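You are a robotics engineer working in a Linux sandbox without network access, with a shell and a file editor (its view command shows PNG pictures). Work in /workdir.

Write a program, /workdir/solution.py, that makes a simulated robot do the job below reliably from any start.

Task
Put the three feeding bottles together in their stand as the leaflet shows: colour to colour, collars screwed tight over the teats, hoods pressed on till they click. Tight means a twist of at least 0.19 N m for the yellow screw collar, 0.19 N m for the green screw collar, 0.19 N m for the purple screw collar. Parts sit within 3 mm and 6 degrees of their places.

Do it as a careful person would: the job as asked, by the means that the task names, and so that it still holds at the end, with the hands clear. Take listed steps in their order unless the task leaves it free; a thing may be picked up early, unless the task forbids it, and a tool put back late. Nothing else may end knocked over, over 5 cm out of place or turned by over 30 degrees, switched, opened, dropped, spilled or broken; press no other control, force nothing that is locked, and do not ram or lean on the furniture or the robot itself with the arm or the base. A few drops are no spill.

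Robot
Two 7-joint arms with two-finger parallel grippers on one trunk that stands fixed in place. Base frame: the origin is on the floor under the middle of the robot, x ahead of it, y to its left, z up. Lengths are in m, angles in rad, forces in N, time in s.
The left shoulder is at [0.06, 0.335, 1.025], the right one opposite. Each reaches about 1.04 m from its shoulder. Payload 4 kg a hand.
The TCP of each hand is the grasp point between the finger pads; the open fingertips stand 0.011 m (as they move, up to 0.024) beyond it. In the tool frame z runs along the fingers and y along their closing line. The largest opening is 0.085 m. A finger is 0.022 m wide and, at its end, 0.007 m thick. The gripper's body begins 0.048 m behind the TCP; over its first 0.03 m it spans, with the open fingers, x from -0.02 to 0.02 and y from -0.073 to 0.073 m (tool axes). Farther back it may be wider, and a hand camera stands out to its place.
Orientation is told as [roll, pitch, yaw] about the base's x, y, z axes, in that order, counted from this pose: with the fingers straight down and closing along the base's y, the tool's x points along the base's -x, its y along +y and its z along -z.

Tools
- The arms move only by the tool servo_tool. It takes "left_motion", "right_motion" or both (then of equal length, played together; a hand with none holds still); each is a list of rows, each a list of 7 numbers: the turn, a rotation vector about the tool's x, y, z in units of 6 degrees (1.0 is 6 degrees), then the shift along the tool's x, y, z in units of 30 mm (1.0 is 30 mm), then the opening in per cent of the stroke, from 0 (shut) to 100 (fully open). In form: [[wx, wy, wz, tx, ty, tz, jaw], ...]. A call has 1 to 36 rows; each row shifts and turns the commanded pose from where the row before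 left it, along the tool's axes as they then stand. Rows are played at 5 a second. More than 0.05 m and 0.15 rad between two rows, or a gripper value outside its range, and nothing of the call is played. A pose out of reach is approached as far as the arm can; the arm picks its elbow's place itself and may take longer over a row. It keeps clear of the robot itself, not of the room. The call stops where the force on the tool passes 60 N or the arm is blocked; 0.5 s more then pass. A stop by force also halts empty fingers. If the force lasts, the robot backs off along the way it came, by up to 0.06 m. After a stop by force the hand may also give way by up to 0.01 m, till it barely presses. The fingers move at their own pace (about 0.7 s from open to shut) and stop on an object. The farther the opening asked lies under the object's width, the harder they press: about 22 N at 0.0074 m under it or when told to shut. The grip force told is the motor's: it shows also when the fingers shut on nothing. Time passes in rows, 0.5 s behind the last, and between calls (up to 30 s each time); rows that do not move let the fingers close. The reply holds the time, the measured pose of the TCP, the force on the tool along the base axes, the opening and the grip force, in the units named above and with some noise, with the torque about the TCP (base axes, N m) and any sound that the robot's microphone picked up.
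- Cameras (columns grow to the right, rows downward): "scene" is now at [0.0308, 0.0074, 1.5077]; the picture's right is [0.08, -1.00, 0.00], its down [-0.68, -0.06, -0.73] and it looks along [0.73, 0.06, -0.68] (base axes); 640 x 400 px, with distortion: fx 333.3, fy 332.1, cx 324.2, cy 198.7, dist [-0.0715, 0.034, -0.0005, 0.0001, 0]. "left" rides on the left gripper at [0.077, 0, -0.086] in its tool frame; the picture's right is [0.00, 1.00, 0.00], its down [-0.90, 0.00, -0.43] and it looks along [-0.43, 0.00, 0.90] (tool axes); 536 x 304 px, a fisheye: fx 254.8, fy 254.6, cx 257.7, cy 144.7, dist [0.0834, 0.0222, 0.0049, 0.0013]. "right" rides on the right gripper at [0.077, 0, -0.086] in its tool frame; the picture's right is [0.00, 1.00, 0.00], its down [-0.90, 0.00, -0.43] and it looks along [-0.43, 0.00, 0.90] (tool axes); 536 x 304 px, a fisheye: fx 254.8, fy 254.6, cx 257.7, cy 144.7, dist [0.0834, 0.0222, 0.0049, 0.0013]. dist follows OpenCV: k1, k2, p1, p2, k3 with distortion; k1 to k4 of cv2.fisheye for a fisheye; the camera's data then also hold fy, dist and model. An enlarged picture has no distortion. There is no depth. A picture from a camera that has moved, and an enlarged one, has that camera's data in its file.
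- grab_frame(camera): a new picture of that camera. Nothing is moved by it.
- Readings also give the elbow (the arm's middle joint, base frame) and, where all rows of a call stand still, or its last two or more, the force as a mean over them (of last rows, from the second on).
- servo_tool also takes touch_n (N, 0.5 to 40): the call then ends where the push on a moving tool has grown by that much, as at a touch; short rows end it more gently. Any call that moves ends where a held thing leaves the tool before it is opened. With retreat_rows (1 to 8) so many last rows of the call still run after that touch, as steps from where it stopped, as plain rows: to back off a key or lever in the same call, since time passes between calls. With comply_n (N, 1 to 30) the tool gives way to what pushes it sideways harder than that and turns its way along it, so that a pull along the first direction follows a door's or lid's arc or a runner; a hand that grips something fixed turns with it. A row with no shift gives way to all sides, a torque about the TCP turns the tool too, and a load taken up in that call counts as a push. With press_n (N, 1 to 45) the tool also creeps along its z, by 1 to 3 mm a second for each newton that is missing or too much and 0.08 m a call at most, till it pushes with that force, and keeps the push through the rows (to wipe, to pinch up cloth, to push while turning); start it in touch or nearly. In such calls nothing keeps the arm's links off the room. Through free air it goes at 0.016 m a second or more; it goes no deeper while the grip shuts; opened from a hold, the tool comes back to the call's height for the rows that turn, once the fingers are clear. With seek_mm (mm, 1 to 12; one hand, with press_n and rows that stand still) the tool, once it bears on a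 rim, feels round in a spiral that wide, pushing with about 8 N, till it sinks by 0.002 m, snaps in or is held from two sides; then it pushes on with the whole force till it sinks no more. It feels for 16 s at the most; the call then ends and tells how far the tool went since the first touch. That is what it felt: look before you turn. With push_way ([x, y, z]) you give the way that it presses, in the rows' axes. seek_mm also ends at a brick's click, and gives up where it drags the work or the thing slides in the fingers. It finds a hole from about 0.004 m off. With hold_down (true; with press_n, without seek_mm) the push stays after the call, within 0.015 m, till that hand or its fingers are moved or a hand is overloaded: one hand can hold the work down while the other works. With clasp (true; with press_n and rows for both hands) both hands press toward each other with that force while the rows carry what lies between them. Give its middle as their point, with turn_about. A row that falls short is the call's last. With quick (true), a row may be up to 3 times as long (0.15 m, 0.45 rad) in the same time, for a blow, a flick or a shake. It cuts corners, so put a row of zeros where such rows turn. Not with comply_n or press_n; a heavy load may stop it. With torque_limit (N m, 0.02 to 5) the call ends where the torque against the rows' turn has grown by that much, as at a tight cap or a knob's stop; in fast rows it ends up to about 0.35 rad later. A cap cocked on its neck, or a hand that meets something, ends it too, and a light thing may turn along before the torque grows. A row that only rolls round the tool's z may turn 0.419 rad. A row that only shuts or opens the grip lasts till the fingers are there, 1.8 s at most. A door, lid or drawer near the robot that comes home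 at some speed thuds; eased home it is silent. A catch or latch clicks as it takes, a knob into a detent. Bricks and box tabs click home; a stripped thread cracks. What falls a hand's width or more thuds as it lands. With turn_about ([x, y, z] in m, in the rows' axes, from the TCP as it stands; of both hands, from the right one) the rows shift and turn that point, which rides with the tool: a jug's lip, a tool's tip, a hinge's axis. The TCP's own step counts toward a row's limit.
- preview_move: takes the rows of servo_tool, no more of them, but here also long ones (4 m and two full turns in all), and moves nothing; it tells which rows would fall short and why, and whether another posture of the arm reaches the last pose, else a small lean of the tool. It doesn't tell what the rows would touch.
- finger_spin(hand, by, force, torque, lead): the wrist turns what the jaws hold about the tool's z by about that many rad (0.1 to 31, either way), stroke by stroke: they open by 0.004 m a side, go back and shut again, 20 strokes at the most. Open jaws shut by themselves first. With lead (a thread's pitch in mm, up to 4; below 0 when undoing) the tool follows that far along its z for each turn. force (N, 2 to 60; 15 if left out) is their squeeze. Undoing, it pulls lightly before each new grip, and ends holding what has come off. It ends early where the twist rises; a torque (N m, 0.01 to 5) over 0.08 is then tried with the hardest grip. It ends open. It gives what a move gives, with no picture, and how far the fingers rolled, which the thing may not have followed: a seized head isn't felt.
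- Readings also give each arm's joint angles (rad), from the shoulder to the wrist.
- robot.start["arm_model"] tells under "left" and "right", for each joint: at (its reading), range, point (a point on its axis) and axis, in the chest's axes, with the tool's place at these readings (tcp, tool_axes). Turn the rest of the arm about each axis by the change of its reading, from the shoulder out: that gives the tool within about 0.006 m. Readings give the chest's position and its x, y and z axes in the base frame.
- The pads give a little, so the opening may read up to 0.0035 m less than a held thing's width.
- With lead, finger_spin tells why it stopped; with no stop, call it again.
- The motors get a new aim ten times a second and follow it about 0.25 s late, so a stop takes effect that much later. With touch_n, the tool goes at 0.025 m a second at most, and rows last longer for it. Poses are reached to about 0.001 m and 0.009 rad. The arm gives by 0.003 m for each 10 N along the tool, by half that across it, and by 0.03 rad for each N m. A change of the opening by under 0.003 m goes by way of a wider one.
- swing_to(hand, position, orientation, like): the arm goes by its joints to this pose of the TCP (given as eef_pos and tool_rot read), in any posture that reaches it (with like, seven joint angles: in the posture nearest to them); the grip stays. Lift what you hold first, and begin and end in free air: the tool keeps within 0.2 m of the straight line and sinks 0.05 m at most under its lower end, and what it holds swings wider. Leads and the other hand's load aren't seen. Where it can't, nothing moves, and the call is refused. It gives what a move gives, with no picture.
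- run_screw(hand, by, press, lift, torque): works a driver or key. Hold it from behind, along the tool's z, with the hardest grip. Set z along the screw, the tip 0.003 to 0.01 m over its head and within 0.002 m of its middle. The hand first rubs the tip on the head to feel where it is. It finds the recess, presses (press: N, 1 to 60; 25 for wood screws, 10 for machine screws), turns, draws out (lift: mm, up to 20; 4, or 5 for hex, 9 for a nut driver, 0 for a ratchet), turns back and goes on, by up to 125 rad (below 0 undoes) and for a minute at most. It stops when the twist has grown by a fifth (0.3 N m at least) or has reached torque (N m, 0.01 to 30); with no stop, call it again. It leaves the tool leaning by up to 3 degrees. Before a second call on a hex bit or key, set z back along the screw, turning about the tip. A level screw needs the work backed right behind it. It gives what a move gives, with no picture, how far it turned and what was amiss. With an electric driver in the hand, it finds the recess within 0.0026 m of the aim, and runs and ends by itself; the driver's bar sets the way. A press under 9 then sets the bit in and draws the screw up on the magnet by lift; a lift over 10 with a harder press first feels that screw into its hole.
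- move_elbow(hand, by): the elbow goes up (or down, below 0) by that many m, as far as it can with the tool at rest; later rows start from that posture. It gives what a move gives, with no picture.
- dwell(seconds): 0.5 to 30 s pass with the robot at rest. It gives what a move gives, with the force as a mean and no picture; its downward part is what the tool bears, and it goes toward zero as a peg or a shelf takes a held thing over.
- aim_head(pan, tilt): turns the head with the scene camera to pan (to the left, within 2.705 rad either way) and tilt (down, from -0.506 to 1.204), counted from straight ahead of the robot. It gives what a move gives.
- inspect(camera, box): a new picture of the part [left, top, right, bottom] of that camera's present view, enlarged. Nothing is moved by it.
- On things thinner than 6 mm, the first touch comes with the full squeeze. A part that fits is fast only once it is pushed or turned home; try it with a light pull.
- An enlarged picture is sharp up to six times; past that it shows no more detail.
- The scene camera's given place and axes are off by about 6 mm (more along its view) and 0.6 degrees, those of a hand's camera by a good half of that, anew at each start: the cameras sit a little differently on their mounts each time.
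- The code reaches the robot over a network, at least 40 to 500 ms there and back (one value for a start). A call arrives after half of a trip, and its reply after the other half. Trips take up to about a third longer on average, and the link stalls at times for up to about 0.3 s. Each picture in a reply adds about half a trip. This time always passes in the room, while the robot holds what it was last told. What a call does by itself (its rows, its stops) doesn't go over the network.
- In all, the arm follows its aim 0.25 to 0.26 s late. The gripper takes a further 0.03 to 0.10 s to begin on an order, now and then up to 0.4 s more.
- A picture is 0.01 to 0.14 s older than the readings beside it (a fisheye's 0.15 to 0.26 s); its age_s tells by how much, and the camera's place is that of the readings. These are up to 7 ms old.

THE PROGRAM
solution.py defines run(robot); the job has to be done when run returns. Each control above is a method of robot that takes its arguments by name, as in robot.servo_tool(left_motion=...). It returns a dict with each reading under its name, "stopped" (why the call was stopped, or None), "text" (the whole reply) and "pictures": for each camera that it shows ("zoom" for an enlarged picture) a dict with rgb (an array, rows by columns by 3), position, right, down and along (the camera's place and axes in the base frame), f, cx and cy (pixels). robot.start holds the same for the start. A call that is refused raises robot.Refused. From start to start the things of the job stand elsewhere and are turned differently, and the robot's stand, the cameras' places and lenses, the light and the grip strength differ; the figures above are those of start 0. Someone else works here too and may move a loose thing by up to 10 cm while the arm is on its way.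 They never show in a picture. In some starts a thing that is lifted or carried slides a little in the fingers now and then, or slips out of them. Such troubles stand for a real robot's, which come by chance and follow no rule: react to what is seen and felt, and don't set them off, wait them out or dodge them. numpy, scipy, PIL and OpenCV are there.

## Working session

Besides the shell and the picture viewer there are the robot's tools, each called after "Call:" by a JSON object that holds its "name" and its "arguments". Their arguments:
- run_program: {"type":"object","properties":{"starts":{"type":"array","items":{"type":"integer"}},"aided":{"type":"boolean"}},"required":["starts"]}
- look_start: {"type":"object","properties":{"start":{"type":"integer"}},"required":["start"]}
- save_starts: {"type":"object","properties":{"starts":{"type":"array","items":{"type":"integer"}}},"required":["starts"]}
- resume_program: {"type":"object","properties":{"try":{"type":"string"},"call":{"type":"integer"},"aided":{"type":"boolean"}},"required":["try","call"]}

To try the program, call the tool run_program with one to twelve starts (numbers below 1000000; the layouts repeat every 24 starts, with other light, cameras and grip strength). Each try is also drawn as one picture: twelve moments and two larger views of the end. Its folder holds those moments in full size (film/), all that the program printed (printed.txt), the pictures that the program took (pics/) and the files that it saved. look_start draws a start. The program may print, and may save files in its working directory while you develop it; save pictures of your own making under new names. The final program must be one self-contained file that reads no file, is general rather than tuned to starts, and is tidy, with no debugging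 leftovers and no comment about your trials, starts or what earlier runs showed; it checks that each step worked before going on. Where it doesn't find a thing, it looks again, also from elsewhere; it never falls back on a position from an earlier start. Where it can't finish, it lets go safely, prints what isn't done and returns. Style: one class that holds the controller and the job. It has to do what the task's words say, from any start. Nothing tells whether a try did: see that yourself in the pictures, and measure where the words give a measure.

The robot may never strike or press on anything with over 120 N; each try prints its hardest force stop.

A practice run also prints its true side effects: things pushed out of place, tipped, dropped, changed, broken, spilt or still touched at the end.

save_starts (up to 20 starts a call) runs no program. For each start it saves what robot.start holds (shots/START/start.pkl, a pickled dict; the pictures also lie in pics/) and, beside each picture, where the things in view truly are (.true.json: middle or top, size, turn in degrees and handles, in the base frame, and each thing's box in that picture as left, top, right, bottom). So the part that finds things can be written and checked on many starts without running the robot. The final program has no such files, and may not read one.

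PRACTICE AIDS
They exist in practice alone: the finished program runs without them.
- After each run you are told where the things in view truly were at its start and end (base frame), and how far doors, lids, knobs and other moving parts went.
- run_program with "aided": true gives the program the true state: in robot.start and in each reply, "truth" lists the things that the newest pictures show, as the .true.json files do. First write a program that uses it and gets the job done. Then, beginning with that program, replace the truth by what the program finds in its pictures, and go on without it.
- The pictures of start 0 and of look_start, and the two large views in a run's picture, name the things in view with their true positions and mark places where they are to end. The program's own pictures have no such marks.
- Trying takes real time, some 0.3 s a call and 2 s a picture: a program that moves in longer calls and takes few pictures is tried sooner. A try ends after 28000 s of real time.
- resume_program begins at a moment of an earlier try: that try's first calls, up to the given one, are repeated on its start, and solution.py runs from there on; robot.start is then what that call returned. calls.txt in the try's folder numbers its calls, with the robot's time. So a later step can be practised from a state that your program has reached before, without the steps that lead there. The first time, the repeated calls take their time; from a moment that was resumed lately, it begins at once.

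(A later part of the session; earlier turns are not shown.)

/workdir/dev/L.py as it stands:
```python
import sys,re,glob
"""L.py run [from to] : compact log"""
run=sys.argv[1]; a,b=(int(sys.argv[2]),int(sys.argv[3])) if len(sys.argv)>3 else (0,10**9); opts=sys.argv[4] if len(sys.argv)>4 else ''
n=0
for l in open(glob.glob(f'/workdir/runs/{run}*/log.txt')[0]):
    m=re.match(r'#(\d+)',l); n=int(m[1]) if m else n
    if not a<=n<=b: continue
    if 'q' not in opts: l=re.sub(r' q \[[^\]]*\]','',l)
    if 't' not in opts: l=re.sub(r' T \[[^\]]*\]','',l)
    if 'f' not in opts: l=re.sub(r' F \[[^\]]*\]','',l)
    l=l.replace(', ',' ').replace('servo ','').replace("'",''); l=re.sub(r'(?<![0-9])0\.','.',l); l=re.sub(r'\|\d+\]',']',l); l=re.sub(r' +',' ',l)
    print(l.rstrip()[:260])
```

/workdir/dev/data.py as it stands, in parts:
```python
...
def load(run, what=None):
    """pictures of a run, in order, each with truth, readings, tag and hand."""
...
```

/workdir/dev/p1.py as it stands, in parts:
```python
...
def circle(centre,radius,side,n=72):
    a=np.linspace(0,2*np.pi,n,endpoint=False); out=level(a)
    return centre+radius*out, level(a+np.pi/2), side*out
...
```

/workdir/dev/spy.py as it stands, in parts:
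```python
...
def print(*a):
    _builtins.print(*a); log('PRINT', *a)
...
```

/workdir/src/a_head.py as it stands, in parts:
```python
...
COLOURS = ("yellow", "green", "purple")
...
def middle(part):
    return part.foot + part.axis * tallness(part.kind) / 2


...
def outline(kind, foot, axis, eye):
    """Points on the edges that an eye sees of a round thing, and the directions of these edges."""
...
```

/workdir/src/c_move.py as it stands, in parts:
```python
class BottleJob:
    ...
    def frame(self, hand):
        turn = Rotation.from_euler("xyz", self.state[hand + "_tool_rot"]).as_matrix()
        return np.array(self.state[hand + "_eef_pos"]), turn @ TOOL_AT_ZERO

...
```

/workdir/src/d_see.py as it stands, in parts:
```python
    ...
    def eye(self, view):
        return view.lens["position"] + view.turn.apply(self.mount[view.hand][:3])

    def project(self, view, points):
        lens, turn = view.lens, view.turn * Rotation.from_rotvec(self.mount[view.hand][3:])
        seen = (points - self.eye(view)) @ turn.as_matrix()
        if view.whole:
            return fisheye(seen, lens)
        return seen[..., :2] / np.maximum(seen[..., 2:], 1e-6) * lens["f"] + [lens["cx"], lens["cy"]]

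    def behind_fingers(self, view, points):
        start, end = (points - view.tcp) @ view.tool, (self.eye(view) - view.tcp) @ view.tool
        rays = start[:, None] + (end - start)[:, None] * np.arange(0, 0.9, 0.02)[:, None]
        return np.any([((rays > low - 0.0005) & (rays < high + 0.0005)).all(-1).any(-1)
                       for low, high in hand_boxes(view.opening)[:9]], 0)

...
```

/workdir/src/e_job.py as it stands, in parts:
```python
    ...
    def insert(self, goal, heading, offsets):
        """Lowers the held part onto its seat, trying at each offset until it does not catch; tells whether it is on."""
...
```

Call:
{"name": "run_program", "arguments": {"starts": [24,25,27,29,30,33,36,38,39,40,41,44], "aided": true}}

```text
start 24: the program ran to its end; ended at 1674 s after 649 calls; force stops 0; side effects: none; picture: runs/026_start24/film.png
truly, at the start (base frame, m): bottle stand middle [0.61, 0.04, 0.915], turned -90.0 degrees; yellow feeding bottle middle [0.734, 0.355, 0.954], turned 73.0 degrees; wide teat middle [0.544, 0.412, 0.926], turned 15.0 degrees; green feeding bottle middle [0.64, 0.251, 0.958], turned -92.0 degrees; wide teat middle [0.543, 0.327, 0.926], turned 164.0 degrees; purple feeding bottle middle [0.624, 0.418, 0.958], turned -93.0 degrees; wide teat middle [0.522, 0.136, 0.922], turned -69.0 degrees; yellow screw collar middle [0.575, -0.336, 0.914], turned -89.0 degrees; yellow bottle hood middle [0.705, 0.151, 0.923], turned 87.0 degrees; green screw collar middle [0.715, 0.017, 0.91], turned -174.0 degrees; green bottle hood middle [0.663, -0.148, 0.927], turned -167.0 degrees; purple screw collar middle [0.581, -0.211, 0.914], turned 169.0 degrees; purple bottle hood middle [0.663, -0.335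, 0.927], turned -89.0 degrees; bottle tray middle [0.599, 0.338, 0.906], turned -92.0 degrees; collar tray middle [0.618, -0.249, 0.906], turned -89.0 degrees; clear feeding bottle middle [0.795, 0.26, 0.975], turned -90.0 degrees
truly, at the end (base frame, m): bottle stand middle [0.609, 0.041, 0.915], turned -90.0 degrees; yellow feeding bottle middle [0.609, 0.129, 0.962], turned 32.0 degrees; wide teat middle [0.608, 0.13, 1.034], turned -57.0 degrees; green feeding bottle middle [0.61, 0.041, 0.962], turned -132.0 degrees; wide teat middle [0.61, 0.041, 1.034], turned 166.0 degrees; purple feeding bottle middle [0.609, -0.048, 0.962], turned -167.0 degrees; wide teat middle [0.608, -0.047, 1.034], turned -72.0 degrees; yellow screw collar middle [0.609, 0.129, 1.014], turned -172.0 degrees; yellow bottle hood middle [0.609, 0.129, 1.04], turned 92.0 degrees; green screw collar middle [0.61, 0.041, 1.014], turned 20.0 degrees; green bottle hood middle [0.61, 0.041, 1.04], turned -150.0 degrees; purple screw collar middle [0.609, -0.048, 1.014], turned 19.0 degrees; purple bottle hood middle [0.609, -0.048, 1.04], turned -22.0 degrees; bottle leaflet middle [0.673, 0.714, 1.033], turned -98.0 degrees
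truly, parts that move: formula water dispenser amount dial turns from 0 (shut) to 110 (open) degrees: 0 at the start, 0 to 0 on the way, 0 at the end; formula water dispenser start button slides from 0 (shut) to 3 (open) mm: -0 at the start, -0 to -0 on the way, -0 at the end; probe thermometer power button slides from 0 (shut) to 2 (open) mm: -0 at the start, -0 to -0 on the way, -0 at the end
Trouble: the yellow bottle does not go onto its place.
Trouble: the left hand did not get where it was sent.
All three bottles are together: collars tight, hoods clicked on.
clock 1673.8 troubles 2

start 25: the program ran to its end; ended at 1399 s after 591 calls; force stops 0; side effects: none; picture: runs/026_start25/film.png
truly, at the start (base frame, m): bottle stand middle [0.647, -0.034, 0.915], turned -145.0 degrees; yellow feeding bottle middle [0.702, 0.282, 0.958], turned -110.0 degrees; wide teat middle [0.612, 0.368, 0.926], turned -90.0 degrees; green feeding bottle middle [0.702, 0.196, 0.958], turned -90.0 degrees; wide teat middle [0.772, 0.208, 0.922], turned -169.0 degrees; purple feeding bottle middle [0.702, 0.368, 0.958], turned -70.0 degrees; wide teat middle [0.584, 0.489, 0.922], turned 63.0 degrees; yellow screw collar middle [0.63, -0.389, 0.914], turned -85.0 degrees; yellow bottle hood middle [0.704, -0.211, 0.927], turned -85.0 degrees; green screw collar middle [0.616, -0.218, 0.914], turned -85.0 degrees; green bottle hood middle [0.711, -0.297, 0.927], turned -85.0 degrees; purple screw collar middle [0.627, -0.293, 0.914], turned 23.0 degrees; purple bottle hood middle [0.718, -0.382, 0.927], turned -85.0 degrees; bottle tray middle [0.658, 0.282, 0.906], turned -90.0 degrees
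truly, at the end (base frame, m): bottle stand middle [0.647, -0.034, 0.915], turned -146.0 degrees; yellow feeding bottle middle [0.719, 0.016, 0.962], turned -101.0 degrees; wide teat middle [0.574, -0.083, 1.034], turned -153.0 degrees; green feeding bottle middle [0.648, -0.033, 0.962], turned -60.0 degrees; wide teat middle [0.648, -0.033, 1.034], turned 159.0 degrees; purple feeding bottle middle [0.574, -0.083, 0.962], turned -142.0 degrees; wide teat middle [0.719, 0.017, 1.034], turned -20.0 degrees; yellow screw collar middle [0.719, 0.016, 1.014], turned 152.0 degrees; yellow bottle hood middle [0.719, 0.016, 1.04], turned -99.0 degrees; green screw collar middle [0.648, -0.033, 1.014], turned 113.0 degrees; green bottle hood middle [0.648, -0.033, 1.04], turned -92.0 degrees; purple screw collar middle [0.574, -0.083, 1.014], turned -77.0 degrees; purple bottle hood middle [0.574, -0.083, 1.04], turned -5.0 degrees
truly, parts that move: formula water dispenser amount dial turns from 0 (shut) to 110 (open) degrees: 0 at the start, 0 to 0 on the way, 0 at the end; probe thermometer power button slides from 0 (shut) to 2 (open) mm: -0 at the start, -0 to -0 on the way, -0 at the end; steam steriliser start button slides from 0 (shut) to 3 (open) mm: -0 at the start, -0 to -0 on the way, -0 at the end
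All three bottles are together: collars tight, hoods clicked on.
clock 1398.6 troubles 0

start 27: the program ran to its end; ended at 1317 s after 589 calls; force stops 0; side effects: none; picture: runs/026_start27/film.png
truly, at the start (base frame, m): bottle stand middle [0.56, 0.14, 0.915], turned -90.0 degrees; yellow feeding bottle middle [0.618, 0.531, 0.958], turned -85.0 degrees; wide teat middle [0.481, 0.658, 0.922], turned -143.0 degrees; green feeding bottle middle [0.658, 0.238, 0.954], turned -64.0 degrees; wide teat middle [0.475, 0.152, 0.922], turned 131.0 degrees; purple feeding bottle middle [0.597, 0.343, 0.958], turned 15.0 degrees; wide teat middle [0.503, 0.434, 0.926], turned 49.0 degrees; yellow screw collar middle [0.493, -0.21, 0.914], turned 48.0 degrees; yellow bottle hood middle [0.564, -0.04, 0.927], turned 174.0 degrees; green screw collar middle [0.444, 0.046, 0.91], turned -171.0 degrees; green bottle hood middle [0.587, -0.141, 0.927], turned -90.0 degrees; purple screw collar middle [0.485, -0.079, 0.914], turned -97.0 degrees; purple bottle hood middle [0.587, -0.227, 0.927], turned -90.0 degrees; collar tray middle [0.543, -0.14, 0.906], turned -90.0 degrees; bottle tray middle [0.558, 0.432, 0.906], turned -90.0 degrees; clear feeding bottle middle [0.745, 0.36, 0.975], turned -90.0 degrees
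truly, at the end (base frame, m): bottle stand middle [0.561, 0.141, 0.915], turned -90.0 degrees; yellow feeding bottle middle [0.561, 0.23, 0.962], turned -147.0 degrees; wide teat middle [0.562, 0.142, 1.034], turned 128.0 degrees; green feeding bottle middle [0.561, 0.142, 0.962], turned -76.0 degrees; wide teat middle [0.561, 0.053, 1.034], turned 76.0 degrees; purple feeding bottle middle [0.561, 0.054, 0.962], turned -15.0 degrees; wide teat middle [0.561, 0.231, 1.034], turned 22.0 degrees; yellow screw collar middle [0.561, 0.23, 1.014], turned -87.0 degrees; yellow bottle hood middle [0.561, 0.23, 1.04], turned -176.0 degrees; green screw collar middle [0.561, 0.142, 1.014], turned 11.0 degrees; green bottle hood middle [0.561, 0.142, 1.04], turned -79.0 degrees; purple screw collar middle [0.561, 0.054, 1.014], turned 86.0 degrees; purple bottle hood middle [0.561, 0.054, 1.04], turned -23.0 degrees; bottle leaflet middle [0.644, 0.835, 1.033], turned -84.0 degrees; bottle tray middle [0.558, 0.432, 0.906], turned -90.0 degrees
truly, parts that move: formula water dispenser amount dial turns from 0 (shut) to 110 (open) degrees: 0 at the start, 0 to 0 on the way, 0 at the end; formula water dispenser start button slides from 0 (shut) to 3 (open) mm: -0 at the start, -0 to -0 on the way, -0 at the end; probe thermometer power button slides from 0 (shut) to 2 (open) mm: -0 at the start, -0 to -0 on the way, -0 at the end
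All three bottles are together: collars tight, hoods clicked on.
clock 1317.1 troubles 0

start 29: the program ran to its end; ended at 1235 s after 534 calls; force stops 0; side effects: none; picture: runs/026_start29/film.png
truly, at the start (base frame, m): bottle stand middle [0.561, 0.145, 0.915], turned -88.0 degrees; yellow feeding bottle middle [0.593, 0.451, 0.958], turned -111.0 degrees; wide teat middle [0.501, 0.483, 0.926], turned -131.0 degrees; green feeding bottle middle [0.682, 0.286, 0.954], turned -4.0 degrees; wide teat middle [0.495, 0.368, 0.926], turned 55.0 degrees; purple feeding bottle middle [0.681, 0.499, 0.954], turned 179.0 degrees; wide teat middle [0.471, 0.092, 0.922], turned -65.0 degrees; yellow screw collar middle [0.684, -0.005, 0.91], turned -92.0 degrees; yellow bottle hood middle [0.594, -0.056, 0.927], turned -91.0 degrees; green screw collar middle [0.506, -0.055, 0.914], turned -91.0 degrees; green bottle hood middle [0.592, -0.142, 0.927], turned -91.0 degrees; purple screw collar middle [0.503, -0.174, 0.914], turned -96.0 degrees; purple bottle hood middle [0.591, -0.228, 0.927], turned -91.0 degrees; collar tray middle [0.548, -0.141, 0.906], turned -91.0 degrees; bottle tray middle [0.549, 0.452, 0.906], turned -91.0 degrees; clear feeding bottle middle [0.745, 0.36, 0.975], turned -90.0 degrees
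truly, at the end (base frame, m): bottle stand middle [0.561, 0.144, 0.915], turned -88.0 degrees; yellow feeding bottle middle [0.558, 0.232, 0.962], turned -166.0 degrees; wide teat middle [0.558, 0.232, 1.034], turned -161.0 degrees; green feeding bottle middle [0.56, 0.143, 0.962], turned -1.0 degrees; wide teat middle [0.561, 0.143, 1.034], turned 30.0 degrees; purple feeding bottle middle [0.563, 0.056, 0.962], turned 95.0 degrees; wide teat middle [0.563, 0.055, 1.034], turned -93.0 degrees; yellow screw collar middle [0.558, 0.232, 1.014], turned 51.0 degrees; yellow bottle hood middle [0.558, 0.232, 1.04], turned -66.0 degrees; green screw collar middle [0.56, 0.143, 1.014], turned 104.0 degrees; green bottle hood middle [0.56, 0.143, 1.04], turned -7.0 degrees; purple screw collar middle [0.563, 0.056, 1.014], turned 98.0 degrees; purple bottle hood middle [0.563, 0.056, 1.04], turned -24.0 degrees; bottle tray middle [0.549, 0.452, 0.906], turned -91.0 degrees; bottle leaflet middle [0.647, 0.858, 1.033], turned -100.0 degrees
truly, parts that move: formula water dispenser amount dial turns from 0 (shut) to 110 (open) degrees: 0 at the start, 0 to 0 on the way, 0 at the end; formula water dispenser start button slides from 0 (shut) to 3 (open) mm: -0 at the start, -0 to -0 on the way, -0 at the end; probe thermometer power button slides from 0 (shut) to 2 (open) mm: -0 at the start, -0 to -0 on the way, -0 at the end
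All three bottles are together: collars tight, hoods clicked on.
clock 1235.1 troubles 0

start 30: the program ran to its end; ended at 1198 s after 617 calls; force stops 0; side effects: none; picture: runs/026_start30/film.png
truly, at the start (base frame, m): bottle stand middle [0.56, 0.196, 0.915], turned -89.0 degrees; yellow feeding bottle middle [0.601, 0.51, 0.958], turned -6.0 degrees; wide teat middle [0.465, 0.304, 0.922], turned -139.0 degrees; green feeding bottle middle [0.659, 0.15, 0.954], turned 31.0 degrees; wide teat middle [0.522, 0.522, 0.926], turned -173.0 degrees; purple feeding bottle middle [0.555, 0.383, 0.958], turned -169.0 degrees; wide teat middle [0.684, 0.506, 0.922], turned -142.0 degrees; yellow screw collar middle [0.517, -0.181, 0.914], turned -99.0 degrees; yellow bottle hood middle [0.452, 0.128, 0.923], turned -155.0 degrees; green screw collar middle [0.502, -0.005, 0.914], turned -91.0 degrees; green bottle hood middle [0.589, -0.092, 0.927], turned -91.0 degrees; purple screw collar middle [0.501, -0.091, 0.914], turned -91.0 degrees; purple bottle hood middle [0.589, -0.178, 0.927], turned -91.0 degrees; collar tray middle [0.545, -0.092, 0.906], turned -91.0 degrees
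truly, at the end (base frame, m): bottle stand middle [0.559, 0.196, 0.915], turned -89.0 degrees; yellow feeding bottle middle [0.558, 0.284, 0.962], turned -60.0 degrees; green feeding bottle middle [0.559, 0.195, 0.962], turned 22.0 degrees; purple feeding bottle middle [0.56, 0.108, 0.962], turned 101.0 degrees; wide teat middle [0.714, 0.469, 0.914], turned -67.0 degrees; yellow screw collar middle [0.558, 0.284, 1.014], turned 114.0 degrees; yellow bottle hood middle [0.558, 0.284, 1.04], turned -143.0 degrees; green screw collar middle [0.559, 0.195, 1.014], turned 97.0 degrees; green bottle hood middle [0.559, 0.195, 1.04], turned -37.0 degrees; purple screw collar middle [0.501, -0.091, 0.914], turned -91.0 degrees; purple bottle hood middle [0.589, -0.178, 0.927], turned -91.0 degrees; bottle leaflet middle [0.582, 0.865, 1.033], turned -98.0 degrees; bottle tray middle [0.558, 0.482, 0.906], turned -90.0 degrees
truly, parts that move: formula water dispenser amount dial turns from 0 (shut) to 110 (open) degrees: 0 at the start, 0 to 0 on the way, 0 at the end; probe thermometer power button slides from 0 (shut) to 2 (open) mm: -0 at the start, -0 to -0 on the way, -0 at the end; formula water dispenser start button slides from 0 (shut) to 3 (open) mm: -0 at the start, -0 to -0 on the way, -0 at the end; soda maker gas button slides from 0 (shut) to 6 (open) mm: -0 at the start, -0 to -0 on the way, -0 at the end
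Trouble: the green bottle is no longer where it was.
Trouble: the teat slipped out of the fingers.
Not done: purple teat, purple collar, purple tightening, purple hood.
clock 1198.2 troubles 2

start 33: the program ran to its end; ended at 1326 s after 539 calls; force stops 0; side effects: none; picture: runs/026_start33/film.png
truly, at the start (base frame, m): bottle stand middle [0.61, 0.14, 0.915], turned -90.0 degrees; yellow feeding bottle middle [0.7, 0.18, 0.954], turned -100.0 degrees; wide teat middle [0.594, 0.521, 0.926], turned -91.0 degrees; green feeding bottle middle [0.523, 0.259, 0.954], turned 84.0 degrees; wide teat middle [0.723, 0.273, 0.922], turned -74.0 degrees; purple feeding bottle middle [0.677, 0.51, 0.958], turned 140.0 degrees; wide teat middle [0.572, 0.369, 0.926], turned -113.0 degrees; yellow screw collar middle [0.571, -0.247, 0.914], turned -63.0 degrees; yellow bottle hood middle [0.622, -0.073, 0.927], turned -25.0 degrees; green screw collar middle [0.519, 0.048, 0.91], turned 116.0 degrees; green bottle hood middle [0.731, -0.215, 0.923], turned -13.0 degrees; purple screw collar middle [0.644, -0.161, 0.914], turned -75.0 degrees; purple bottle hood middle [0.652, -0.238, 0.927], turned -90.0 degrees; orange half middle [0.73, -0.462, 0.922], turned -90.0 degrees; fruit plate middle [0.73, -0.425, 0.908], turned -90.0 degrees; orange half middle [0.73, -0.388, 0.922], turned -90.0 degrees
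truly, at the end (base frame, m): bottle stand middle [0.61, 0.14, 0.915], turned -90.0 degrees; yellow feeding bottle middle [0.61, 0.229, 0.962], turned -98.0 degrees; wide teat middle [0.609, 0.139, 1.034], turned -118.0 degrees; green feeding bottle middle [0.609, 0.139, 0.962], turned 44.0 degrees; wide teat middle [0.61, 0.229, 1.034], turned -68.0 degrees; purple feeding bottle middle [0.608, 0.052, 0.962], turned 75.0 degrees; wide teat middle [0.609, 0.051, 1.034], turned -147.0 degrees; yellow screw collar middle [0.61, 0.229, 1.014], turned 140.0 degrees; yellow bottle hood middle [0.61, 0.229, 1.04], turned -10.0 degrees; green screw collar middle [0.609, 0.139, 1.014], turned -132.0 degrees; green bottle hood middle [0.609, 0.139, 1.04], turned 28.0 degrees; purple screw collar middle [0.608, 0.052, 1.014], turned -175.0 degrees; purple bottle hood middle [0.608, 0.052, 1.04], turned -55.0 degrees; bottle leaflet middle [0.664, 0.838, 1.033], turned -87.0 degrees
truly, parts that move: formula water dispenser amount dial turns from 0 (shut) to 110 (open) degrees: 0 at the start, 0 to 0 on the way, 0 at the end; formula water dispenser start button slides from 0 (shut) to 3 (open) mm: -0 at the start, -0 to -0 on the way, -0 at the end; probe thermometer power button slides from 0 (shut) to 2 (open) mm: -0 at the start, -0 to -0 on the way, -0 at the end
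All three bottles are together: collars tight, hoods clicked on.
clock 1325.3 troubles 0

start 36: the program ran to its end; ended at 1302 s after 615 calls; force stops 0; side effects: none; picture: runs/026_start36/film.png
truly, at the start (base frame, m): bottle stand middle [0.659, 0.077, 0.915], turned -90.0 degrees; yellow feeding bottle middle [0.764, 0.22, 0.954], turned 173.0 degrees; wide teat middle [0.6, 0.34, 0.926], turned 143.0 degrees; green feeding bottle middle [0.7, 0.514, 0.958], turned -16.0 degrees; wide teat middle [0.589, 0.581, 0.922], turned -82.0 degrees; purple feeding bottle middle [0.689, 0.402, 0.958], turned 10.0 degrees; wide teat middle [0.561, 0.189, 0.922], turned 29.0 degrees; yellow screw collar middle [0.614, -0.288, 0.914], turned -90.0 degrees; yellow bottle hood middle [0.785, -0.243, 0.923], turned -83.0 degrees; green screw collar middle [0.614, -0.116, 0.914], turned -90.0 degrees; green bottle hood middle [0.702, -0.202, 0.927], turned -90.0 degrees; purple screw collar middle [0.54, 0.061, 0.91], turned 58.0 degrees; purple bottle hood middle [0.702, -0.288, 0.927], turned -90.0 degrees; bottle tray middle [0.66, 0.417, 0.906], turned -98.0 degrees
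truly, at the end (base frame, m): bottle stand middle [0.659, 0.077, 0.915], turned -90.0 degrees; yellow feeding bottle middle [0.658, 0.165, 0.962], turned 165.0 degrees; wide teat middle [0.583, 0.355, 0.918], turned -145.0 degrees; green feeding bottle middle [0.66, 0.076, 0.962], turned -105.0 degrees; purple feeding bottle middle [0.659, -0.011, 0.962], turned -86.0 degrees; yellow screw collar middle [0.658, 0.165, 1.014], turned 177.0 degrees; yellow bottle hood middle [0.658, 0.165, 1.04], turned -40.0 degrees; green screw collar middle [0.66, 0.076, 1.014], turned 86.0 degrees; green bottle hood middle [0.66, 0.076, 1.04], turned -98.0 degrees; purple screw collar middle [0.54, 0.061, 0.91], turned 58.0 degrees; purple bottle hood middle [0.702, -0.288, 0.927], turned -90.0 degrees
truly, parts that move: formula water dispenser amount dial turns from 0 (shut) to 110 (open) degrees: 0 at the start, 0 to 0 on the way, 0 at the end; probe thermometer power button slides from 0 (shut) to 2 (open) mm: -0 at the start, -0 to -0 on the way, -0 at the end; formula water dispenser start button slides from 0 (shut) to 3 (open) mm: -0 at the start, -0 to -0 on the way, -0 at the end
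Trouble: the green bottle is no longer where it was.
Trouble: the teat slipped out of the fingers.
Not done: purple teat, purple collar, purple tightening, purple hood.
clock 1302.2 troubles 2

start 38: the program ran to its end; ended at 1187 s after 562 calls; force stops 0; side effects: none; picture: runs/026_start38/film.png
truly, at the start (base frame, m): bottle stand middle [0.56, 0.14, 0.915], turned -90.0 degrees; yellow feeding bottle middle [0.608, 0.428, 0.958], turned -113.0 degrees; wide teat middle [0.675, 0.347, 0.922], turned -173.0 degrees; green feeding bottle middle [0.604, 0.342, 0.958], turned -93.0 degrees; wide teat middle [0.509, 0.488, 0.926], turned 128.0 degrees; purple feeding bottle middle [0.612, 0.514, 0.958], turned -73.0 degrees; wide teat middle [0.666, 0.166, 0.922], turned -93.0 degrees; yellow screw collar middle [0.522, -0.233, 0.914], turned -87.0 degrees; yellow bottle hood middle [0.466, 0.218, 0.923], turned -167.0 degrees; green screw collar middle [0.513, -0.061, 0.914], turned -87.0 degrees; green bottle hood middle [0.623, -0.146, 0.927], turned -46.0 degrees; purple screw collar middle [0.518, -0.147, 0.914], turned -87.0 degrees; purple bottle hood middle [0.61, -0.228, 0.927], turned -87.0 degrees; collar tray middle [0.562, -0.145, 0.906], turned -87.0 degrees
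truly, at the end (base frame, m): bottle stand middle [0.56, 0.14, 0.915], turned -90.0 degrees; yellow feeding bottle middle [0.56, 0.228, 0.962], turned 176.0 degrees; wide teat middle [0.56, 0.141, 1.034], turned 135.0 degrees; green feeding bottle middle [0.56, 0.141, 0.962], turned -133.0 degrees; wide teat middle [0.56, 0.051, 1.034], turned 81.0 degrees; purple feeding bottle middle [0.56, 0.051, 0.962], turned -161.0 degrees; wide teat middle [0.56, 0.228, 1.034], turned -151.0 degrees; yellow screw collar middle [0.56, 0.228, 1.014], turned 141.0 degrees; yellow bottle hood middle [0.56, 0.228, 1.04], turned -163.0 degrees; green screw collar middle [0.56, 0.141, 1.014], turned 98.0 degrees; green bottle hood middle [0.56, 0.141, 1.04], turned -47.0 degrees; purple screw collar middle [0.56, 0.051, 1.014], turned 94.0 degrees; purple bottle hood middle [0.56, 0.051, 1.04], turned -30.0 degrees; bottle leaflet middle [0.626, 0.814, 1.033], turned -88.0 degrees; bottle tray middle [0.564, 0.43, 0.906], turned -93.0 degrees
truly, parts that move: formula water dispenser amount dial turns from 0 (shut) to 110 (open) degrees: 0 at the start, 0 to 0 on the way, 0 at the end; formula water dispenser start button slides from 0 (shut) to 3 (open) mm: -0 at the start, -0 to -0 on the way, -0 at the end; probe thermometer power button slides from 0 (shut) to 2 (open) mm: -0 at the start, -0 to -0 on the way, -0 at the end; steam steriliser start button slides from 0 (shut) to 3 (open) mm: -0 at the start, -0 to -0 on the way, -0 at the end
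All three bottles are together: collars tight, hoods clicked on.
clock 1187.4 troubles 0

start 39: the program ran to its end; ended at 1301 s after 541 calls; force stops 0; side effects: none; picture: runs/026_start39/film.png
truly, at the start (base frame, m): bottle stand middle [0.61, 0.09, 0.915], turned -90.0 degrees; yellow feeding bottle middle [0.712, 0.17, 0.954], turned -15.0 degrees; wide teat middle [0.544, 0.447, 0.926], turned -177.0 degrees; green feeding bottle middle [0.516, 0.038, 0.954], turned 107.0 degrees; wide teat middle [0.552, 0.359, 0.926], turned -160.0 degrees; purple feeding bottle middle [0.732, 0.422, 0.954], turned -20.0 degrees; wide teat middle [0.648, 0.349, 0.926], turned 64.0 degrees; yellow screw collar middle [0.564, -0.288, 0.914], turned -90.0 degrees; yellow bottle hood middle [0.642, -0.101, 0.927], turned 154.0 degrees; green screw collar middle [0.564, -0.116, 0.914], turned -90.0 degrees; green bottle hood middle [0.652, -0.202, 0.927], turned -90.0 degrees; purple screw collar middle [0.564, -0.202, 0.914], turned -90.0 degrees; purple bottle hood middle [0.652, -0.288, 0.927], turned -90.0 degrees; collar tray middle [0.608, -0.202, 0.906], turned -90.0 degrees; bottle tray middle [0.608, 0.382, 0.906], turned -90.0 degrees; squeezed orange peel middle [0.785, -0.15, 0.913], turned -90.0 degrees
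truly, at the end (base frame, m): bottle stand middle [0.61, 0.09, 0.915], turned -90.0 degrees; yellow feeding bottle middle [0.609, 0.177, 0.962], turned -18.0 degrees; wide teat middle [0.609, 0.002, 1.034], turned 109.0 degrees; green feeding bottle middle [0.609, 0.091, 0.962], turned 86.0 degrees; wide teat middle [0.61, 0.091, 1.034], turned 172.0 degrees; purple feeding bottle middle [0.61, 0.002, 0.962], turned -78.0 degrees; wide teat middle [0.609, 0.176, 1.034], turned 45.0 degrees; yellow screw collar middle [0.609, 0.177, 1.014], turned -174.0 degrees; yellow bottle hood middle [0.609, 0.177, 1.04], turned 164.0 degrees; green screw collar middle [0.609, 0.091, 1.014], turned 96.0 degrees; green bottle hood middle [0.609, 0.091, 1.04], turned -55.0 degrees; purple screw collar middle [0.61, 0.002, 1.014], turned 80.0 degrees; purple bottle hood middle [0.61, 0.002, 1.04], turned -3.0 degrees; bottle leaflet middle [0.661, 0.773, 1.033], turned -90.0 degrees
truly, parts that move: formula water dispenser amount dial turns from 0 (shut) to 110 (open) degrees: 0 at the start, 0 to 0 on the way, 0 at the end; formula water dispenser start button slides from 0 (shut) to 3 (open) mm: -0 at the start, -0 to -0 on the way, -0 at the end; probe thermometer power button slides from 0 (shut) to 2 (open) mm: -0 at the start, -0 to -0 on the way, -0 at the end
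All three bottles are together: collars tight, hoods clicked on.
clock 1300.5 troubles 0

start 40: the program ran to its end; ended at 1213 s after 546 calls; force stops 0; side effects: none; picture: runs/026_start40/film.png
truly, at the start (base frame, m): bottle stand middle [0.61, 0.14, 0.915], turned -90.0 degrees; yellow feeding bottle middle [0.565, 0.436, 0.958], turned 71.0 degrees; wide teat middle [0.726, 0.547, 0.922], turned 38.0 degrees; green feeding bottle middle [0.646, 0.357, 0.958], turned -91.0 degrees; wide teat middle [0.717, 0.268, 0.922], turned 75.0 degrees; purple feeding bottle middle [0.624, 0.539, 0.958], turned -11.0 degrees; wide teat middle [0.717, 0.177, 0.922], turned -32.0 degrees; yellow screw collar middle [0.564, -0.238, 0.914], turned -90.0 degrees; yellow bottle hood middle [0.512, 0.039, 0.923], turned -41.0 degrees; green screw collar middle [0.713, 0.056, 0.91], turned -97.0 degrees; green bottle hood middle [0.652, -0.152, 0.927], turned -90.0 degrees; purple screw collar middle [0.733, -0.207, 0.91], turned -178.0 degrees; purple bottle hood middle [0.57, -0.107, 0.927], turned 157.0 degrees; collar tray middle [0.608, -0.152, 0.906], turned -90.0 degrees; bottle tray middle [0.603, 0.443, 0.906], turned -91.0 degrees
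truly, at the end (base frame, m): bottle stand middle [0.61, 0.14, 0.915], turned -90.0 degrees; yellow feeding bottle middle [0.611, 0.227, 0.962], turned 16.0 degrees; wide teat middle [0.611, 0.226, 1.034], turned -12.0 degrees; green feeding bottle middle [0.61, 0.14, 0.962], turned -114.0 degrees; wide teat middle [0.609, 0.052, 1.034], turned -6.0 degrees; purple feeding bottle middle [0.609, 0.052, 0.962], turned -89.0 degrees; wide teat middle [0.61, 0.14, 1.034], turned 1.0 degrees; yellow screw collar middle [0.611, 0.227, 1.014], turned 101.0 degrees; yellow bottle hood middle [0.611, 0.227, 1.04], turned -39.0 degrees; green screw collar middle [0.61, 0.14, 1.014], turned 82.0 degrees; green bottle hood middle [0.61, 0.14, 1.04], turned -48.0 degrees; purple screw collar middle [0.609, 0.052, 1.014], turned 53.0 degrees; purple bottle hood middle [0.609, 0.052, 1.04], turned 168.0 degrees
truly, parts that move: formula water dispenser amount dial turns from 0 (shut) to 110 (open) degrees: 0 at the start, 0 to 0 on the way, 0 at the end; formula water dispenser start button slides from 0 (shut) to 3 (open) mm: -0 at the start, -0 to -0 on the way, -0 at the end; probe thermometer power button slides from 0 (shut) to 2 (open) mm: -0 at the start, -0 to -0 on the way, -0 at the end
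Trouble: the teat is no longer where it was.
All three bottles are together: collars tight, hoods clicked on.
clock 1212.5 troubles 1

start 41: the program ran to its end; ended at 1446 s after 649 calls; force stops 0; side effects: none; picture: runs/026_start41/film.png
truly, at the start (base frame, m): bottle stand middle [0.56, 0.14, 0.915], turned -90.0 degrees; yellow feeding bottle middle [0.584, 0.434, 0.958], turned 18.0 degrees; wide teat middle [0.459, 0.6, 0.922], turned 67.0 degrees; green feeding bottle middle [0.655, 0.255, 0.954], turned 142.0 degrees; wide teat middle [0.512, 0.432, 0.926], turned -90.0 degrees; purple feeding bottle middle [0.497, 0.514, 0.958], turned 112.0 degrees; wide teat middle [0.471, 0.248, 0.922], turned -155.0 degrees; yellow screw collar middle [0.509, -0.191, 0.914], turned 46.0 degrees; yellow bottle hood middle [0.602, -0.066, 0.927], turned -90.0 degrees; green screw collar middle [0.498, -0.083, 0.914], turned -166.0 degrees; green bottle hood middle [0.602, -0.152, 0.927], turned -90.0 degrees; purple screw collar middle [0.476, 0.035, 0.91], turned 88.0 degrees; purple bottle hood middle [0.602, -0.238, 0.927], turned -90.0 degrees; collar tray middle [0.558, -0.152, 0.906], turned -90.0 degrees; bottle tray middle [0.558, 0.432, 0.906], turned -90.0 degrees; probe thermometer middle [0.736, 0.146, 0.908], turned -84.0 degrees
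truly, at the end (base frame, m): bottle stand middle [0.561, 0.14, 0.915], turned -90.0 degrees; yellow feeding bottle middle [0.56, 0.229, 0.962], turned -44.0 degrees; wide teat middle [0.561, 0.052, 1.034], turned -66.0 degrees; green feeding bottle middle [0.56, 0.14, 0.962], turned 129.0 degrees; purple feeding bottle middle [0.561, 0.052, 0.962], turned 149.0 degrees; yellow screw collar middle [0.56, 0.229, 1.014], turned -91.0 degrees; yellow bottle hood middle [0.56, 0.229, 1.04], turned -57.0 degrees; green screw collar middle [0.56, 0.14, 1.014], turned 86.0 degrees; green bottle hood middle [0.56, 0.14, 1.04], turned -36.0 degrees; purple screw collar middle [0.561, 0.052, 1.014], turned 178.0 degrees; purple bottle hood middle [0.561, 0.052, 1.04], turned -22.0 degrees; bottle tray middle [0.557, 0.432, 0.906], turned -90.0 degrees; bottle leaflet middle [0.642, 0.856, 1.033], turned -82.0 degrees
truly, parts that move: formula water dispenser amount dial turns from 0 (shut) to 110 (open) degrees: 0 at the start, 0 to 0 on the way, 0 at the end; formula water dispenser start button slides from 0 (shut) to 3 (open) mm: -0 at the start, -0 to -0 on the way, -0 at the end; probe thermometer power button slides from 0 (shut) to 2 (open) mm: -0 at the start, -0 to -0 on the way, -0 at the end; soda maker gas button slides from 0 (shut) to 6 (open) mm: -0 at the start, -0 to -0 on the way, -0 at the end
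Trouble: the collar has slid askew in the fingers.
All three bottles are together: collars tight, hoods clicked on.
clock 1445.6 troubles 1

start 44: the program ran to its end; ended at 1267 s after 556 calls; force stops 0; side effects: none; picture: runs/026_start44/film.png
truly, at the start (base frame, m): bottle stand middle [0.602, 0.186, 0.915], turned -90.0 degrees; yellow feeding bottle middle [0.673, 0.487, 0.958], turned -116.0 degrees; wide teat middle [0.513, 0.304, 0.922], turned 128.0 degrees; green feeding bottle middle [0.678, 0.386, 0.958], turned -147.0 degrees; wide teat middle [0.584, 0.497, 0.926], turned -96.0 degrees; purple feeding bottle middle [0.683, 0.573, 0.958], turned -76.0 degrees; wide teat middle [0.574, 0.412, 0.926], turned -96.0 degrees; yellow screw collar middle [0.564, -0.171, 0.914], turned -179.0 degrees; yellow bottle hood middle [0.654, -0.016, 0.927], turned -91.0 degrees; green screw collar middle [0.566, -0.015, 0.914], turned -91.0 degrees; green bottle hood middle [0.653, -0.102, 0.927], turned -91.0 degrees; purple screw collar middle [0.565, -0.101, 0.914], turned -91.0 degrees; purple bottle hood middle [0.652, -0.188, 0.927], turned -91.0 degrees; collar tray middle [0.609, -0.101, 0.906], turned -91.0 degrees; bottle tray middle [0.63, 0.492, 0.906], turned -96.0 degrees
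truly, at the end (base frame, m): bottle stand middle [0.601, 0.186, 0.915], turned -90.0 degrees; yellow feeding bottle middle [0.601, 0.274, 0.962], turned -177.0 degrees; wide teat middle [0.601, 0.098, 1.034], turned 116.0 degrees; green feeding bottle middle [0.601, 0.187, 0.962], turned 152.0 degrees; wide teat middle [0.601, 0.274, 1.034], turned -121.0 degrees; purple feeding bottle middle [0.601, 0.098, 0.962], turned -143.0 degrees; wide teat middle [0.602, 0.187, 1.034], turned -125.0 degrees; yellow screw collar middle [0.601, 0.274, 1.014], turned 18.0 degrees; yellow bottle hood middle [0.601, 0.274, 1.04], turned -57.0 degrees; green screw collar middle [0.601, 0.187, 1.014], turned 103.0 degrees; green bottle hood middle [0.601, 0.187, 1.04], turned -110.0 degrees; purple screw collar middle [0.601, 0.098, 1.014], turned 108.0 degrees; purple bottle hood middle [0.601, 0.098, 1.04], turned -37.0 degrees
truly, parts that move: formula water dispenser amount dial turns from 0 (shut) to 110 (open) degrees: 0 at the start, 0 to 0 on the way, 0 at the end; probe thermometer power button slides from 0 (shut) to 2 (open) mm: -0 at the start, -0 to -0 on the way, -0 at the end
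All three bottles are together: collars tight, hoods clicked on.
clock 1267.3 troubles 0
```

```bash
cd /workdir; python3 dev/stats.py 026 | grep -v "^err" | cut -c1-220; for r in 026_start30 026_start36; do n=$(grep -n "slipped" runs/$r/log.txt | head -1 | cut -d: -f1); sed -n "$((n-7)),$((n))p" runs/$r/log.txt | sed -E 's/ q \[[^]]*\]//; s/ T \[[^]]*\]//; s/ F \[[^]]*\]//' | cut -c1-200; echo; done
```

```text
026_start24 steps [4, 4, 4] last [0.31, 0.33, 0.36] slid:bottle#67 slid:bottle#70 slid:bottle#76 slid:bottle#82 slid:bottle#92 slid:bottle#95 slid:bottle#101 slid:bottle#117 slid:bottle#123 slid:bottle#129 T#136 slid:bot
026_start25 steps [3, 5, 3] last [0.29, 0.31, 0.31] slid:bottle#68 slid:teat#157 slid:collar#238 slid:collar#264 slid:collar#293 slid:hood#529
026_start27 steps [4, 4, 3] last [0.3, 0.32, 0.29] slid:bottle#80 slid:bottle#85 slid:bottle#91 slid:bottle#101 slid:bottle#130 slid:bottle#135 slid:bottle#150 slid:bottle#153 slid:teat#205 slid:teat#232 slid:teat#255 sl
026_start29 steps [4, 5, 5] last [0.37, 0.33, 0.28] slid:teat#153 slid:teat#179 slid:collar#228 slid:collar#287 slid:hood#497 slid:hood#500 slid:hood#522
026_start30 steps [6, 4] last [0.35, 0.35] T#62 T#184 slid:teat#263 slid:teat#293 slid:collar#313 slid:collar#346
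026_start33 steps [4, 3, 5] last [0.32, 0.28, 0.34] slid:teat#183 slid:teat#213 slid:collar#233 slid:collar#240 slid:collar#294 slid:hood#476 slid:hood#501
026_start36 steps [5, 4] last [0.3, 0.33] slid:bottle#85 slid:bottle#90 slid:bottle#100 T#117 slid:bottle#143 slid:bottle#153 T#200 slid:teat#305 slid:collar#351
026_start38 steps [3, 4, 4] last [0.28, 0.36, 0.36] slid:bottle#88 slid:bottle#142 slid:teat#206 slid:teat#229 slid:teat#233 slid:collar#256 slid:collar#280 slid:collar#314 slid:hood#523
026_start39 steps [6, 3, 5] last [0.35, 0.29, 0.35] slid:bottle#84 slid:teat#158 slid:teat#184 slid:collar#234 slid:collar#261 slid:collar#288 slid:hood#478 slid:hood#503 slid:hood#528
026_start40 steps [4, 5, 4] last [0.31, 0.29, 0.31] T#164 slid:teat#190 slid:collar#236 slid:collar#266 slid:collar#297
026_start41 steps [4, 4, 5] last [0.31, 0.34, 0.31] slid:bottle#110 slid:bottle#136 slid:bottle#143 slid:teat#162 slid:teat#165 slid:teat#191 slid:teat#195 slid:collar#215 slid:collar#241 T#244 slid:collar#270 slid:hood#
026_start44 steps [3, 4, 5] last [0.32, 0.32, 0.32] slid:teat#146 slid:teat#169 slid:teat#172 slid:hood#491 slid:hood#494 slid:hood#505 slid:hood#517 slid:hood#547
gap bottle {0: 26, 1: 9, 2: 1, 8: 1, 12: 1, 15: 1, 16: 1, 18: 1, 19: 3, 20: 12, 21: 7, 22: 3}
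gap collar {0: 13, 1: 21}
gap hood {0: 2, 1: 23, 2: 5, 3: 2, 6: 2, 9: 2}
gap teat {-1: 2, 0: 31, 1: 1}
score FOUND bottle 38 median 0.49 low 0.34(start29#58) 0.38(start33#55) 0.38(start44#45)
score FOUND collar 36 median 0.54 low 0.47(start38#22) 0.48(start41#22) 0.49(start27#28)
score FOUND hood 36 median 0.51 low 0.4(start25#27) 0.4(start40#22) 0.41(start33#25)
score FOUND teat 37 median 0.52 low 0.34(start25#18) 0.45(start25#48) 0.45(start44#47)
score GRIP bottle 185 median 0.43 low 0.09(start24#137) 0.15(start24#92) 0.15(start27#101)
score GRIP collar 140 median 0.46 low 0.17(start41#241) 0.21(start38#314) 0.24(start27#315)
score GRIP hood 104 median 0.40 low 0.23(start44#505) 0.26(start27#524) 0.26(start29#497)
score GRIP teat 138 median 0.42 low 0.24(start25#157) 0.25(start30#263) 0.25(start41#195)
score LOCATE bottle 148 median 0.46 low 0.05(start30#62) 0.12(start36#117) 0.25(start25#466)
score LOCATE collar 138 median 0.50 low 0.31(start38#384) 0.32(start27#410) 0.32(start29#357)
score LOCATE hood 68 median 0.50 low 0.37(start24#572) 0.38(start33#467) 0.4(start25#520)
score LOCATE teat 109 median 0.62 low 0.19(start40#164) 0.47(start39#287) 0.48(start30#277)
score SEATED bottle 36 median 0.51 low 0.45(start41#148) 0.47(start27#188) 0.48(start27#113)
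score SEATED collar 34 median 0.44 low 0.37(start29#266) 0.37(start41#279) 0.38(start39#273)
score SEATED hood 34 median 0.44 low 0.38(start24#621) 0.38(start24#646) 0.38(start25#540)
score SEATED teat 34 median 0.57 low 0.52(start25#223) 0.52(start38#211) 0.53(start24#301)
hops bottle {0: 3, 1: 24, 2: 8, 4: 4, 10: 1} start24#53 start27#63 start27#113 start30#67 start36#63
hops teat {0: 3, 1: 34}
hops collar {0: 1, 1: 34}
hops hood {1: 33, 3: 1}
#179 [365.3|561] servo l n=3 [0.6805, 0.5031, 0.9329] h35.2 l30.1 r-0.1 o 0.0503 g 0.0 {'touch_n': 4}  
#180 [366.8|562] servo l n=1 [0.6804, 0.5031, 0.9334] h35.4 l29.9 r0.2 o 0.0326 g 24.8   
#181 inspect {'camera': 'left', 'box': [149, 95, 365, 304]}
NOTE GRIP teat FIRST still [ 0.1 -0.3  0.0] 0.52 slid [ 0.7 -0.2 -0.8 ] turned [-0.0 -0.0 -0.0] 0.60 | ERR [0.2 0.3 0.2] tilt 0
#182 [368.9|566] servo l n=3 [0.6804, 0.5033, 0.9542] h35.4 l29.9 r0.2 o 0.0326 g 24.5   
#183 [372.8|570] servo l n=16 [0.6801, 0.5023, 1.1187] h35.4 l30.1 r-0.2 o 0.0321 g 24.5   
#184 [375.2|572] servo l n=33 [0.6323, 0.4227, 1.1181] h31.7 l30.1 r0.1 o 0.0 g 20.7  stopped in row 10 (left hand): the held thing left the tool; the commanded pose is now the ['heard: thud']
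PRINT Trouble: the teat slipped out of the fingers.

#195 [422.2|599] servo l n=5 [0.5956, 0.3411, 0.9476] h0.6 l12.2 r0.0 o 0.0496 g 0.0 {'touch_n': 4}  
#196 [423.5|600] servo l n=3 [0.5958, 0.3404, 0.9359] h0.6 l12.2 r0.0 o 0.0496 g 0.1 {'touch_n': 4}  
#197 [424.8|600] servo l n=1 [0.5959, 0.3404, 0.9362] h0.6 l12.2 r0.0 o 0.0321 g 33.9   
#198 inspect {'camera': 'left', 'box': [147, 88, 369, 304]}
NOTE GRIP teat FIRST still [ 0.0 -0.0  0.0] 0.44 slid [ 0.0  0.0 -0.1] turned [-0.2  -0.0 -0.0] 0.44 | ERR [-0.4 -0.8 -0.6] tilt 0
#199 [427.3|606] servo l n=3 [0.5969, 0.3406, 0.9562] h0.6 l12.2 r0.0 o 0.0321 g 34.2   
#200 [431.2|609] servo l n=16 [0.5943, 0.3404, 1.1201] h0.6 l12.2 r0.0 o 0.0 g 26.9   ['heard: thud']
PRINT Trouble: the teat slipped out of the fingers.
```

```bash
cd /workdir && python3 dev/L.py 026_start24 53 160 | grep -E "NOTE|PRINT" | cut -c6-165 | head -60
```

```text
recognise bottle yellow [.732 .354 .9017] -> bottle [.7341 .3543 .9001] score .53
colour bottle yellow strength .67 off -.01
FOUND yellow bottle score .53 | ERR [ .1 -.7 .1] tilt 0
FIT yellow bottle left cost 1.0 pick [.7305 .3529 .9769 .3777 .4189] put [ .6063 .1293 .9845 -.3601 .4189]
settle z -.0009 scores .51 .50 .37
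LOCATE yellow bottle moved [ .4 .5 -.4] tilt .0 level True score .50 | ERR [ .5 -.1 -.3] tilt 0
LOCATE yellow bottle moved [-.4 .1 .2] tilt .0 level True score .43 | ERR [-. . -.] tilt 0
GRIP bottle FIRST still [ .1 -.1 .0] .37 slid [-.3 .3 -.9] turned [-.2 -.8 -.1] .41 | ERR [-.2 -.1 -.3] tilt 0
RING yellow [.6 .1 .9] moved [-.0 -.1 .2] score .89
GRIP bottle SLID still [.1 .2 .1] .35 slid [-.3 .3 -.8] turned [-.0 -.6 -.0] .46 | ERR [ .3 -.3 -. ] tilt 4
GRIP bottle SLID still [-.0 -.4 -.0] .38 slid [ 3.7 -.4 1.9] turned [-.0 3.1 -.0] .46 | ERR [ 1.2 -.6 -.2] tilt 1
INSERT bottle gap [ .0 .2 21.1] force [.5 .7 .7]
GRIP bottle SLID still [.0 .0 .0] .31 slid [ 1.4 -1.8 1.8] turned [1.1 1.6 .4] .36 | ERR [ 1.6 .2 -1.7] tilt 2
INSERT bottle gap [ .5 -.1 19.7] force [1.4 -1.1 .5]
GRIP bottle SLID still [1.4 .2 1.0 ] .22 slid [10.7 -.0 2.0] turned [-.1 4.69 .0] .34 | ERR [ 7.5 -2.1 -.3] tilt 4
INSERT bottle gap [-.2 -.4 21.9] force [.2 .8 .6]
RING yellow [.6 .1 .9] moved [-.0 .2 .2] score .90
GRIP bottle SLID still [-.2 -.2 -.1] .15 slid [-15.9 1.7 -5.7] turned [-1.1 -9.4 -.4] .46 | ERR [.7 .3 .7] tilt 4
GRIP bottle SLID still [.0 .3 .0] .39 slid [ 2.8 -1.3 .4] turned [.8 1.4 .4 ] .45 | ERR [ 1.3 -. .8] tilt 1
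INSERT bottle gap [ .2 .8 21.8] force [1.8 .2 -.3]
GRIP bottle SLID still [-.7 .6 -.5] .32 slid [2.7 1.3 2.5 ] turned [-.6 3.1 -.23 ] .40 | ERR [ 1.4 -.8 -.5] tilt 1
INSERT bottle gap [ 1.2 .5 20.3 ] force [1.0 -.6 .3]
GRIP bottle still [ .0 -.0 .0] .29 slid [8.6 .2 2.3] turned [-.1 4.3 -.0] .33 | ERR [ 1.7 -1.1 -.5] tilt 4
INSERT bottle gap [-.5 .2 20.7 ] force [-.8 -.1 .4]
GRIP bottle still [ .1 -.3 .1] .31 slid [ 8.9 -.8 2.7] turned [.2 4.2 .0] .34 | ERR [ 2.1 -.8 -.7] tilt 4
INSERT bottle gap [ .4 1.4 20.8 ] force [-.4 -.9 .9]
GRIP bottle SLID still [ .4 -.3 .3] .24 slid [1.5 .9 5.1] turned [-1.3 2.8 -.4] .32 | ERR [ 2.5 -1. -5.3] tilt 4
INSERT bottle gap [-.1 -1.7 16.0] force [-.4 .4 .1]
GRIP bottle SLID still [.0 .1 .0] .21 slid [11.6 -2.5 -1.9] turned [2.2 3.7 .6] .31 | ERR [ 9. -3. .2] tilt 7
INSERT bottle gap [-1.4 -.6 21.9] force [-1.1 .1 .0]
GRIP bottle SLID still [-.0 .1 -.0] .18 slid [11.2 -1.4 4.2] turned [.5 3.4 .1] .26 | ERR [17.2 -4.6 -1.8] tilt 11
INSERT bottle gap [ .7 -1.4 20.8] force [.1 .3 .1]
 Trouble: the yellow bottle does not go onto its place.
GRIP bottle SLID still [ .0 -.0 .0] .09 slid [-29.7 3.4 -10.6] turned [ -1.6 -14.2 -.7] .44 | ERR [-.1 . .5] tilt 14
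FIT yellow bottle left cost 1.0 pick [.7311 .3528 .9771 .3776 .4189] put [ .6062 .1294 .9845 -.36 .4189]
settle z -.0008 scores .51 .50 .38
LOCATE yellow bottle moved [ .0 .6 -.6] tilt .0 level True score .50 | ERR [-.3 -.1 -.3] tilt 0
LOCATE yellow bottle moved [ .3 -.2 .2] tilt .0 level True score .37 | ERR [ .1 -.4 -. ] tilt 0
GRIP bottle FIRST still [-.3 -.1 -.1] .44 slid [-.6 .2 -1.1] turned [-.3 -.6 -.15 ] .41 | ERR [ .6 .5 -.3] tilt 0
RING yellow [.6 .1 .9] moved [-.3 -.3 .1] score .89
GRIP bottle SLID still [-.0 .1 -.0] .37 slid [-.4 .1 -.9] turned [-.0 -.5 -.0] .46 | ERR [ .8 -. .5] tilt 4
GRIP bottle still [ .0 -.1 .0] .41 slid [ 2.5 -.8 1.4] turned [.3 2.0 .1] .45 | ERR [-.1 .3 .3] tilt 1
```

```bash
cd /workdir && cat > dev/off.py <<'E'
"""offline: the real perception code on logged pictures"""
import sys; sys.path.insert(0,'/workdir/dev'); sys.path.insert(0,'/workdir')
from data import *
import types
for f in ('a_head','c_move','d_see','e_job'): SRC=globals().get('SRC','')+open(f'/workdir/src/{f}.py').read()
exec(SRC)
HALF = {'bottle': .054, 'teat': .0221, 'collar': .0105, 'hood': .023}
def kind_of(n): return 'teat' if 'wide teat' in n else 'collar' if 'screw collar' in n else 'hood' if 'bottle hood' in n else 'bottle' if 'feeding bottle' in n and n.split()[0] in COLOURS else None
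class Off(BottleJob):
    def note(s,*a): s.notes.append(a)
    def __init__(s,d,tag=None):
        t=tag or d['tag']; super().__init__(SimpleNamespace(start=d['read'])); s.notes=[]
        s.mount={h:np.array(v) for h,v in t['mount'].items()}; s.white={h:np.array(v) for h,v in t['white'].items()}; s.table=t['table']; s.rings={c:np.array(v) for c,v in t['rings'].items()}
        lens=dict(d); lens['position']=np.array(d['position']); s.hand=hand=d['hand']; tcp,tool=s.frame(hand)
        s.view=SimpleNamespace(hand=hand,lens=lens,whole='dist' in d,turn=Rotation.from_matrix(np.array([d['right'],d['down'],d['along']]).T),tcp=tcp,tool=tool,edges=None,opening=d['read'][hand+'_opening'],rgb=np.float32(d['rgb']/s.white[hand]))
    def picture(s,*a): return s.view
def part_of(d):
    t=d['tag']; return SimpleNamespace(kind=t['kind'],colour=t['colour'],foot=np.array(t['foot']),axis=np.array(t['axis']),level=False,rims=[])
def true_of(d,part):
    ts=[t for t in d['truth'] if kind_of(t['name'])==part.kind and (part.kind=='teat' or t['name'].split()[0]==part.colour)]
    return min(ts,key=lambda t:np.linalg.norm(t['centre']-middle(part)),default=None)
def draw(j,parts,img=None,scale=1):
    img=cv2.resize(np.ascontiguousarray(j.view.lens['rgb'][:,:,::-1]),None,fx=scale,fy=scale) if img is None else img
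    for p,c in zip(parts,[(0,0,255),(255,0,0),(0,160,0)]):
        pts,_=outline(p.kind,p.foot,p.axis,j.eye(j.view)); pts=pts[~j.behind_fingers(j.view,pts)]
        for x,y in j.project(j.view,pts)*scale: cv2.circle(img,(int(x),int(y)),1,c,-1)
    return img
def sheet(imgs,cols,name='/workdir/view/b.png'):
    h,w=max(i.shape[0] for i in imgs),max(i.shape[1] for i in imgs); out=np.zeros((-(-len(imgs)//cols)*h,cols*w,3),np.uint8)
    for k,i in enumerate(imgs): out[k//cols*h:k//cols*h+i.shape[0],k%cols*w:k%cols*w+i.shape[1]]=i
    cv2.imwrite(name,out)
E
cat > /tmp/v1.py <<'E'
exec(open('/workdir/dev/off.py').read())
D=[d for d in load('026_start24',['GRIP'])][:3]
imgs=[]
for d in D[1:]:
    j=Off(d); p=part_of(d); print(d['n'],d['rgb'].shape); imgs+=[draw(j,[],scale=.9),draw(j,[p],scale=.9)]
sheet(imgs,2)
E
python3 /tmp/v1.py
```

```text
67 (536, 536, 3)
70 (536, 536, 3)
```

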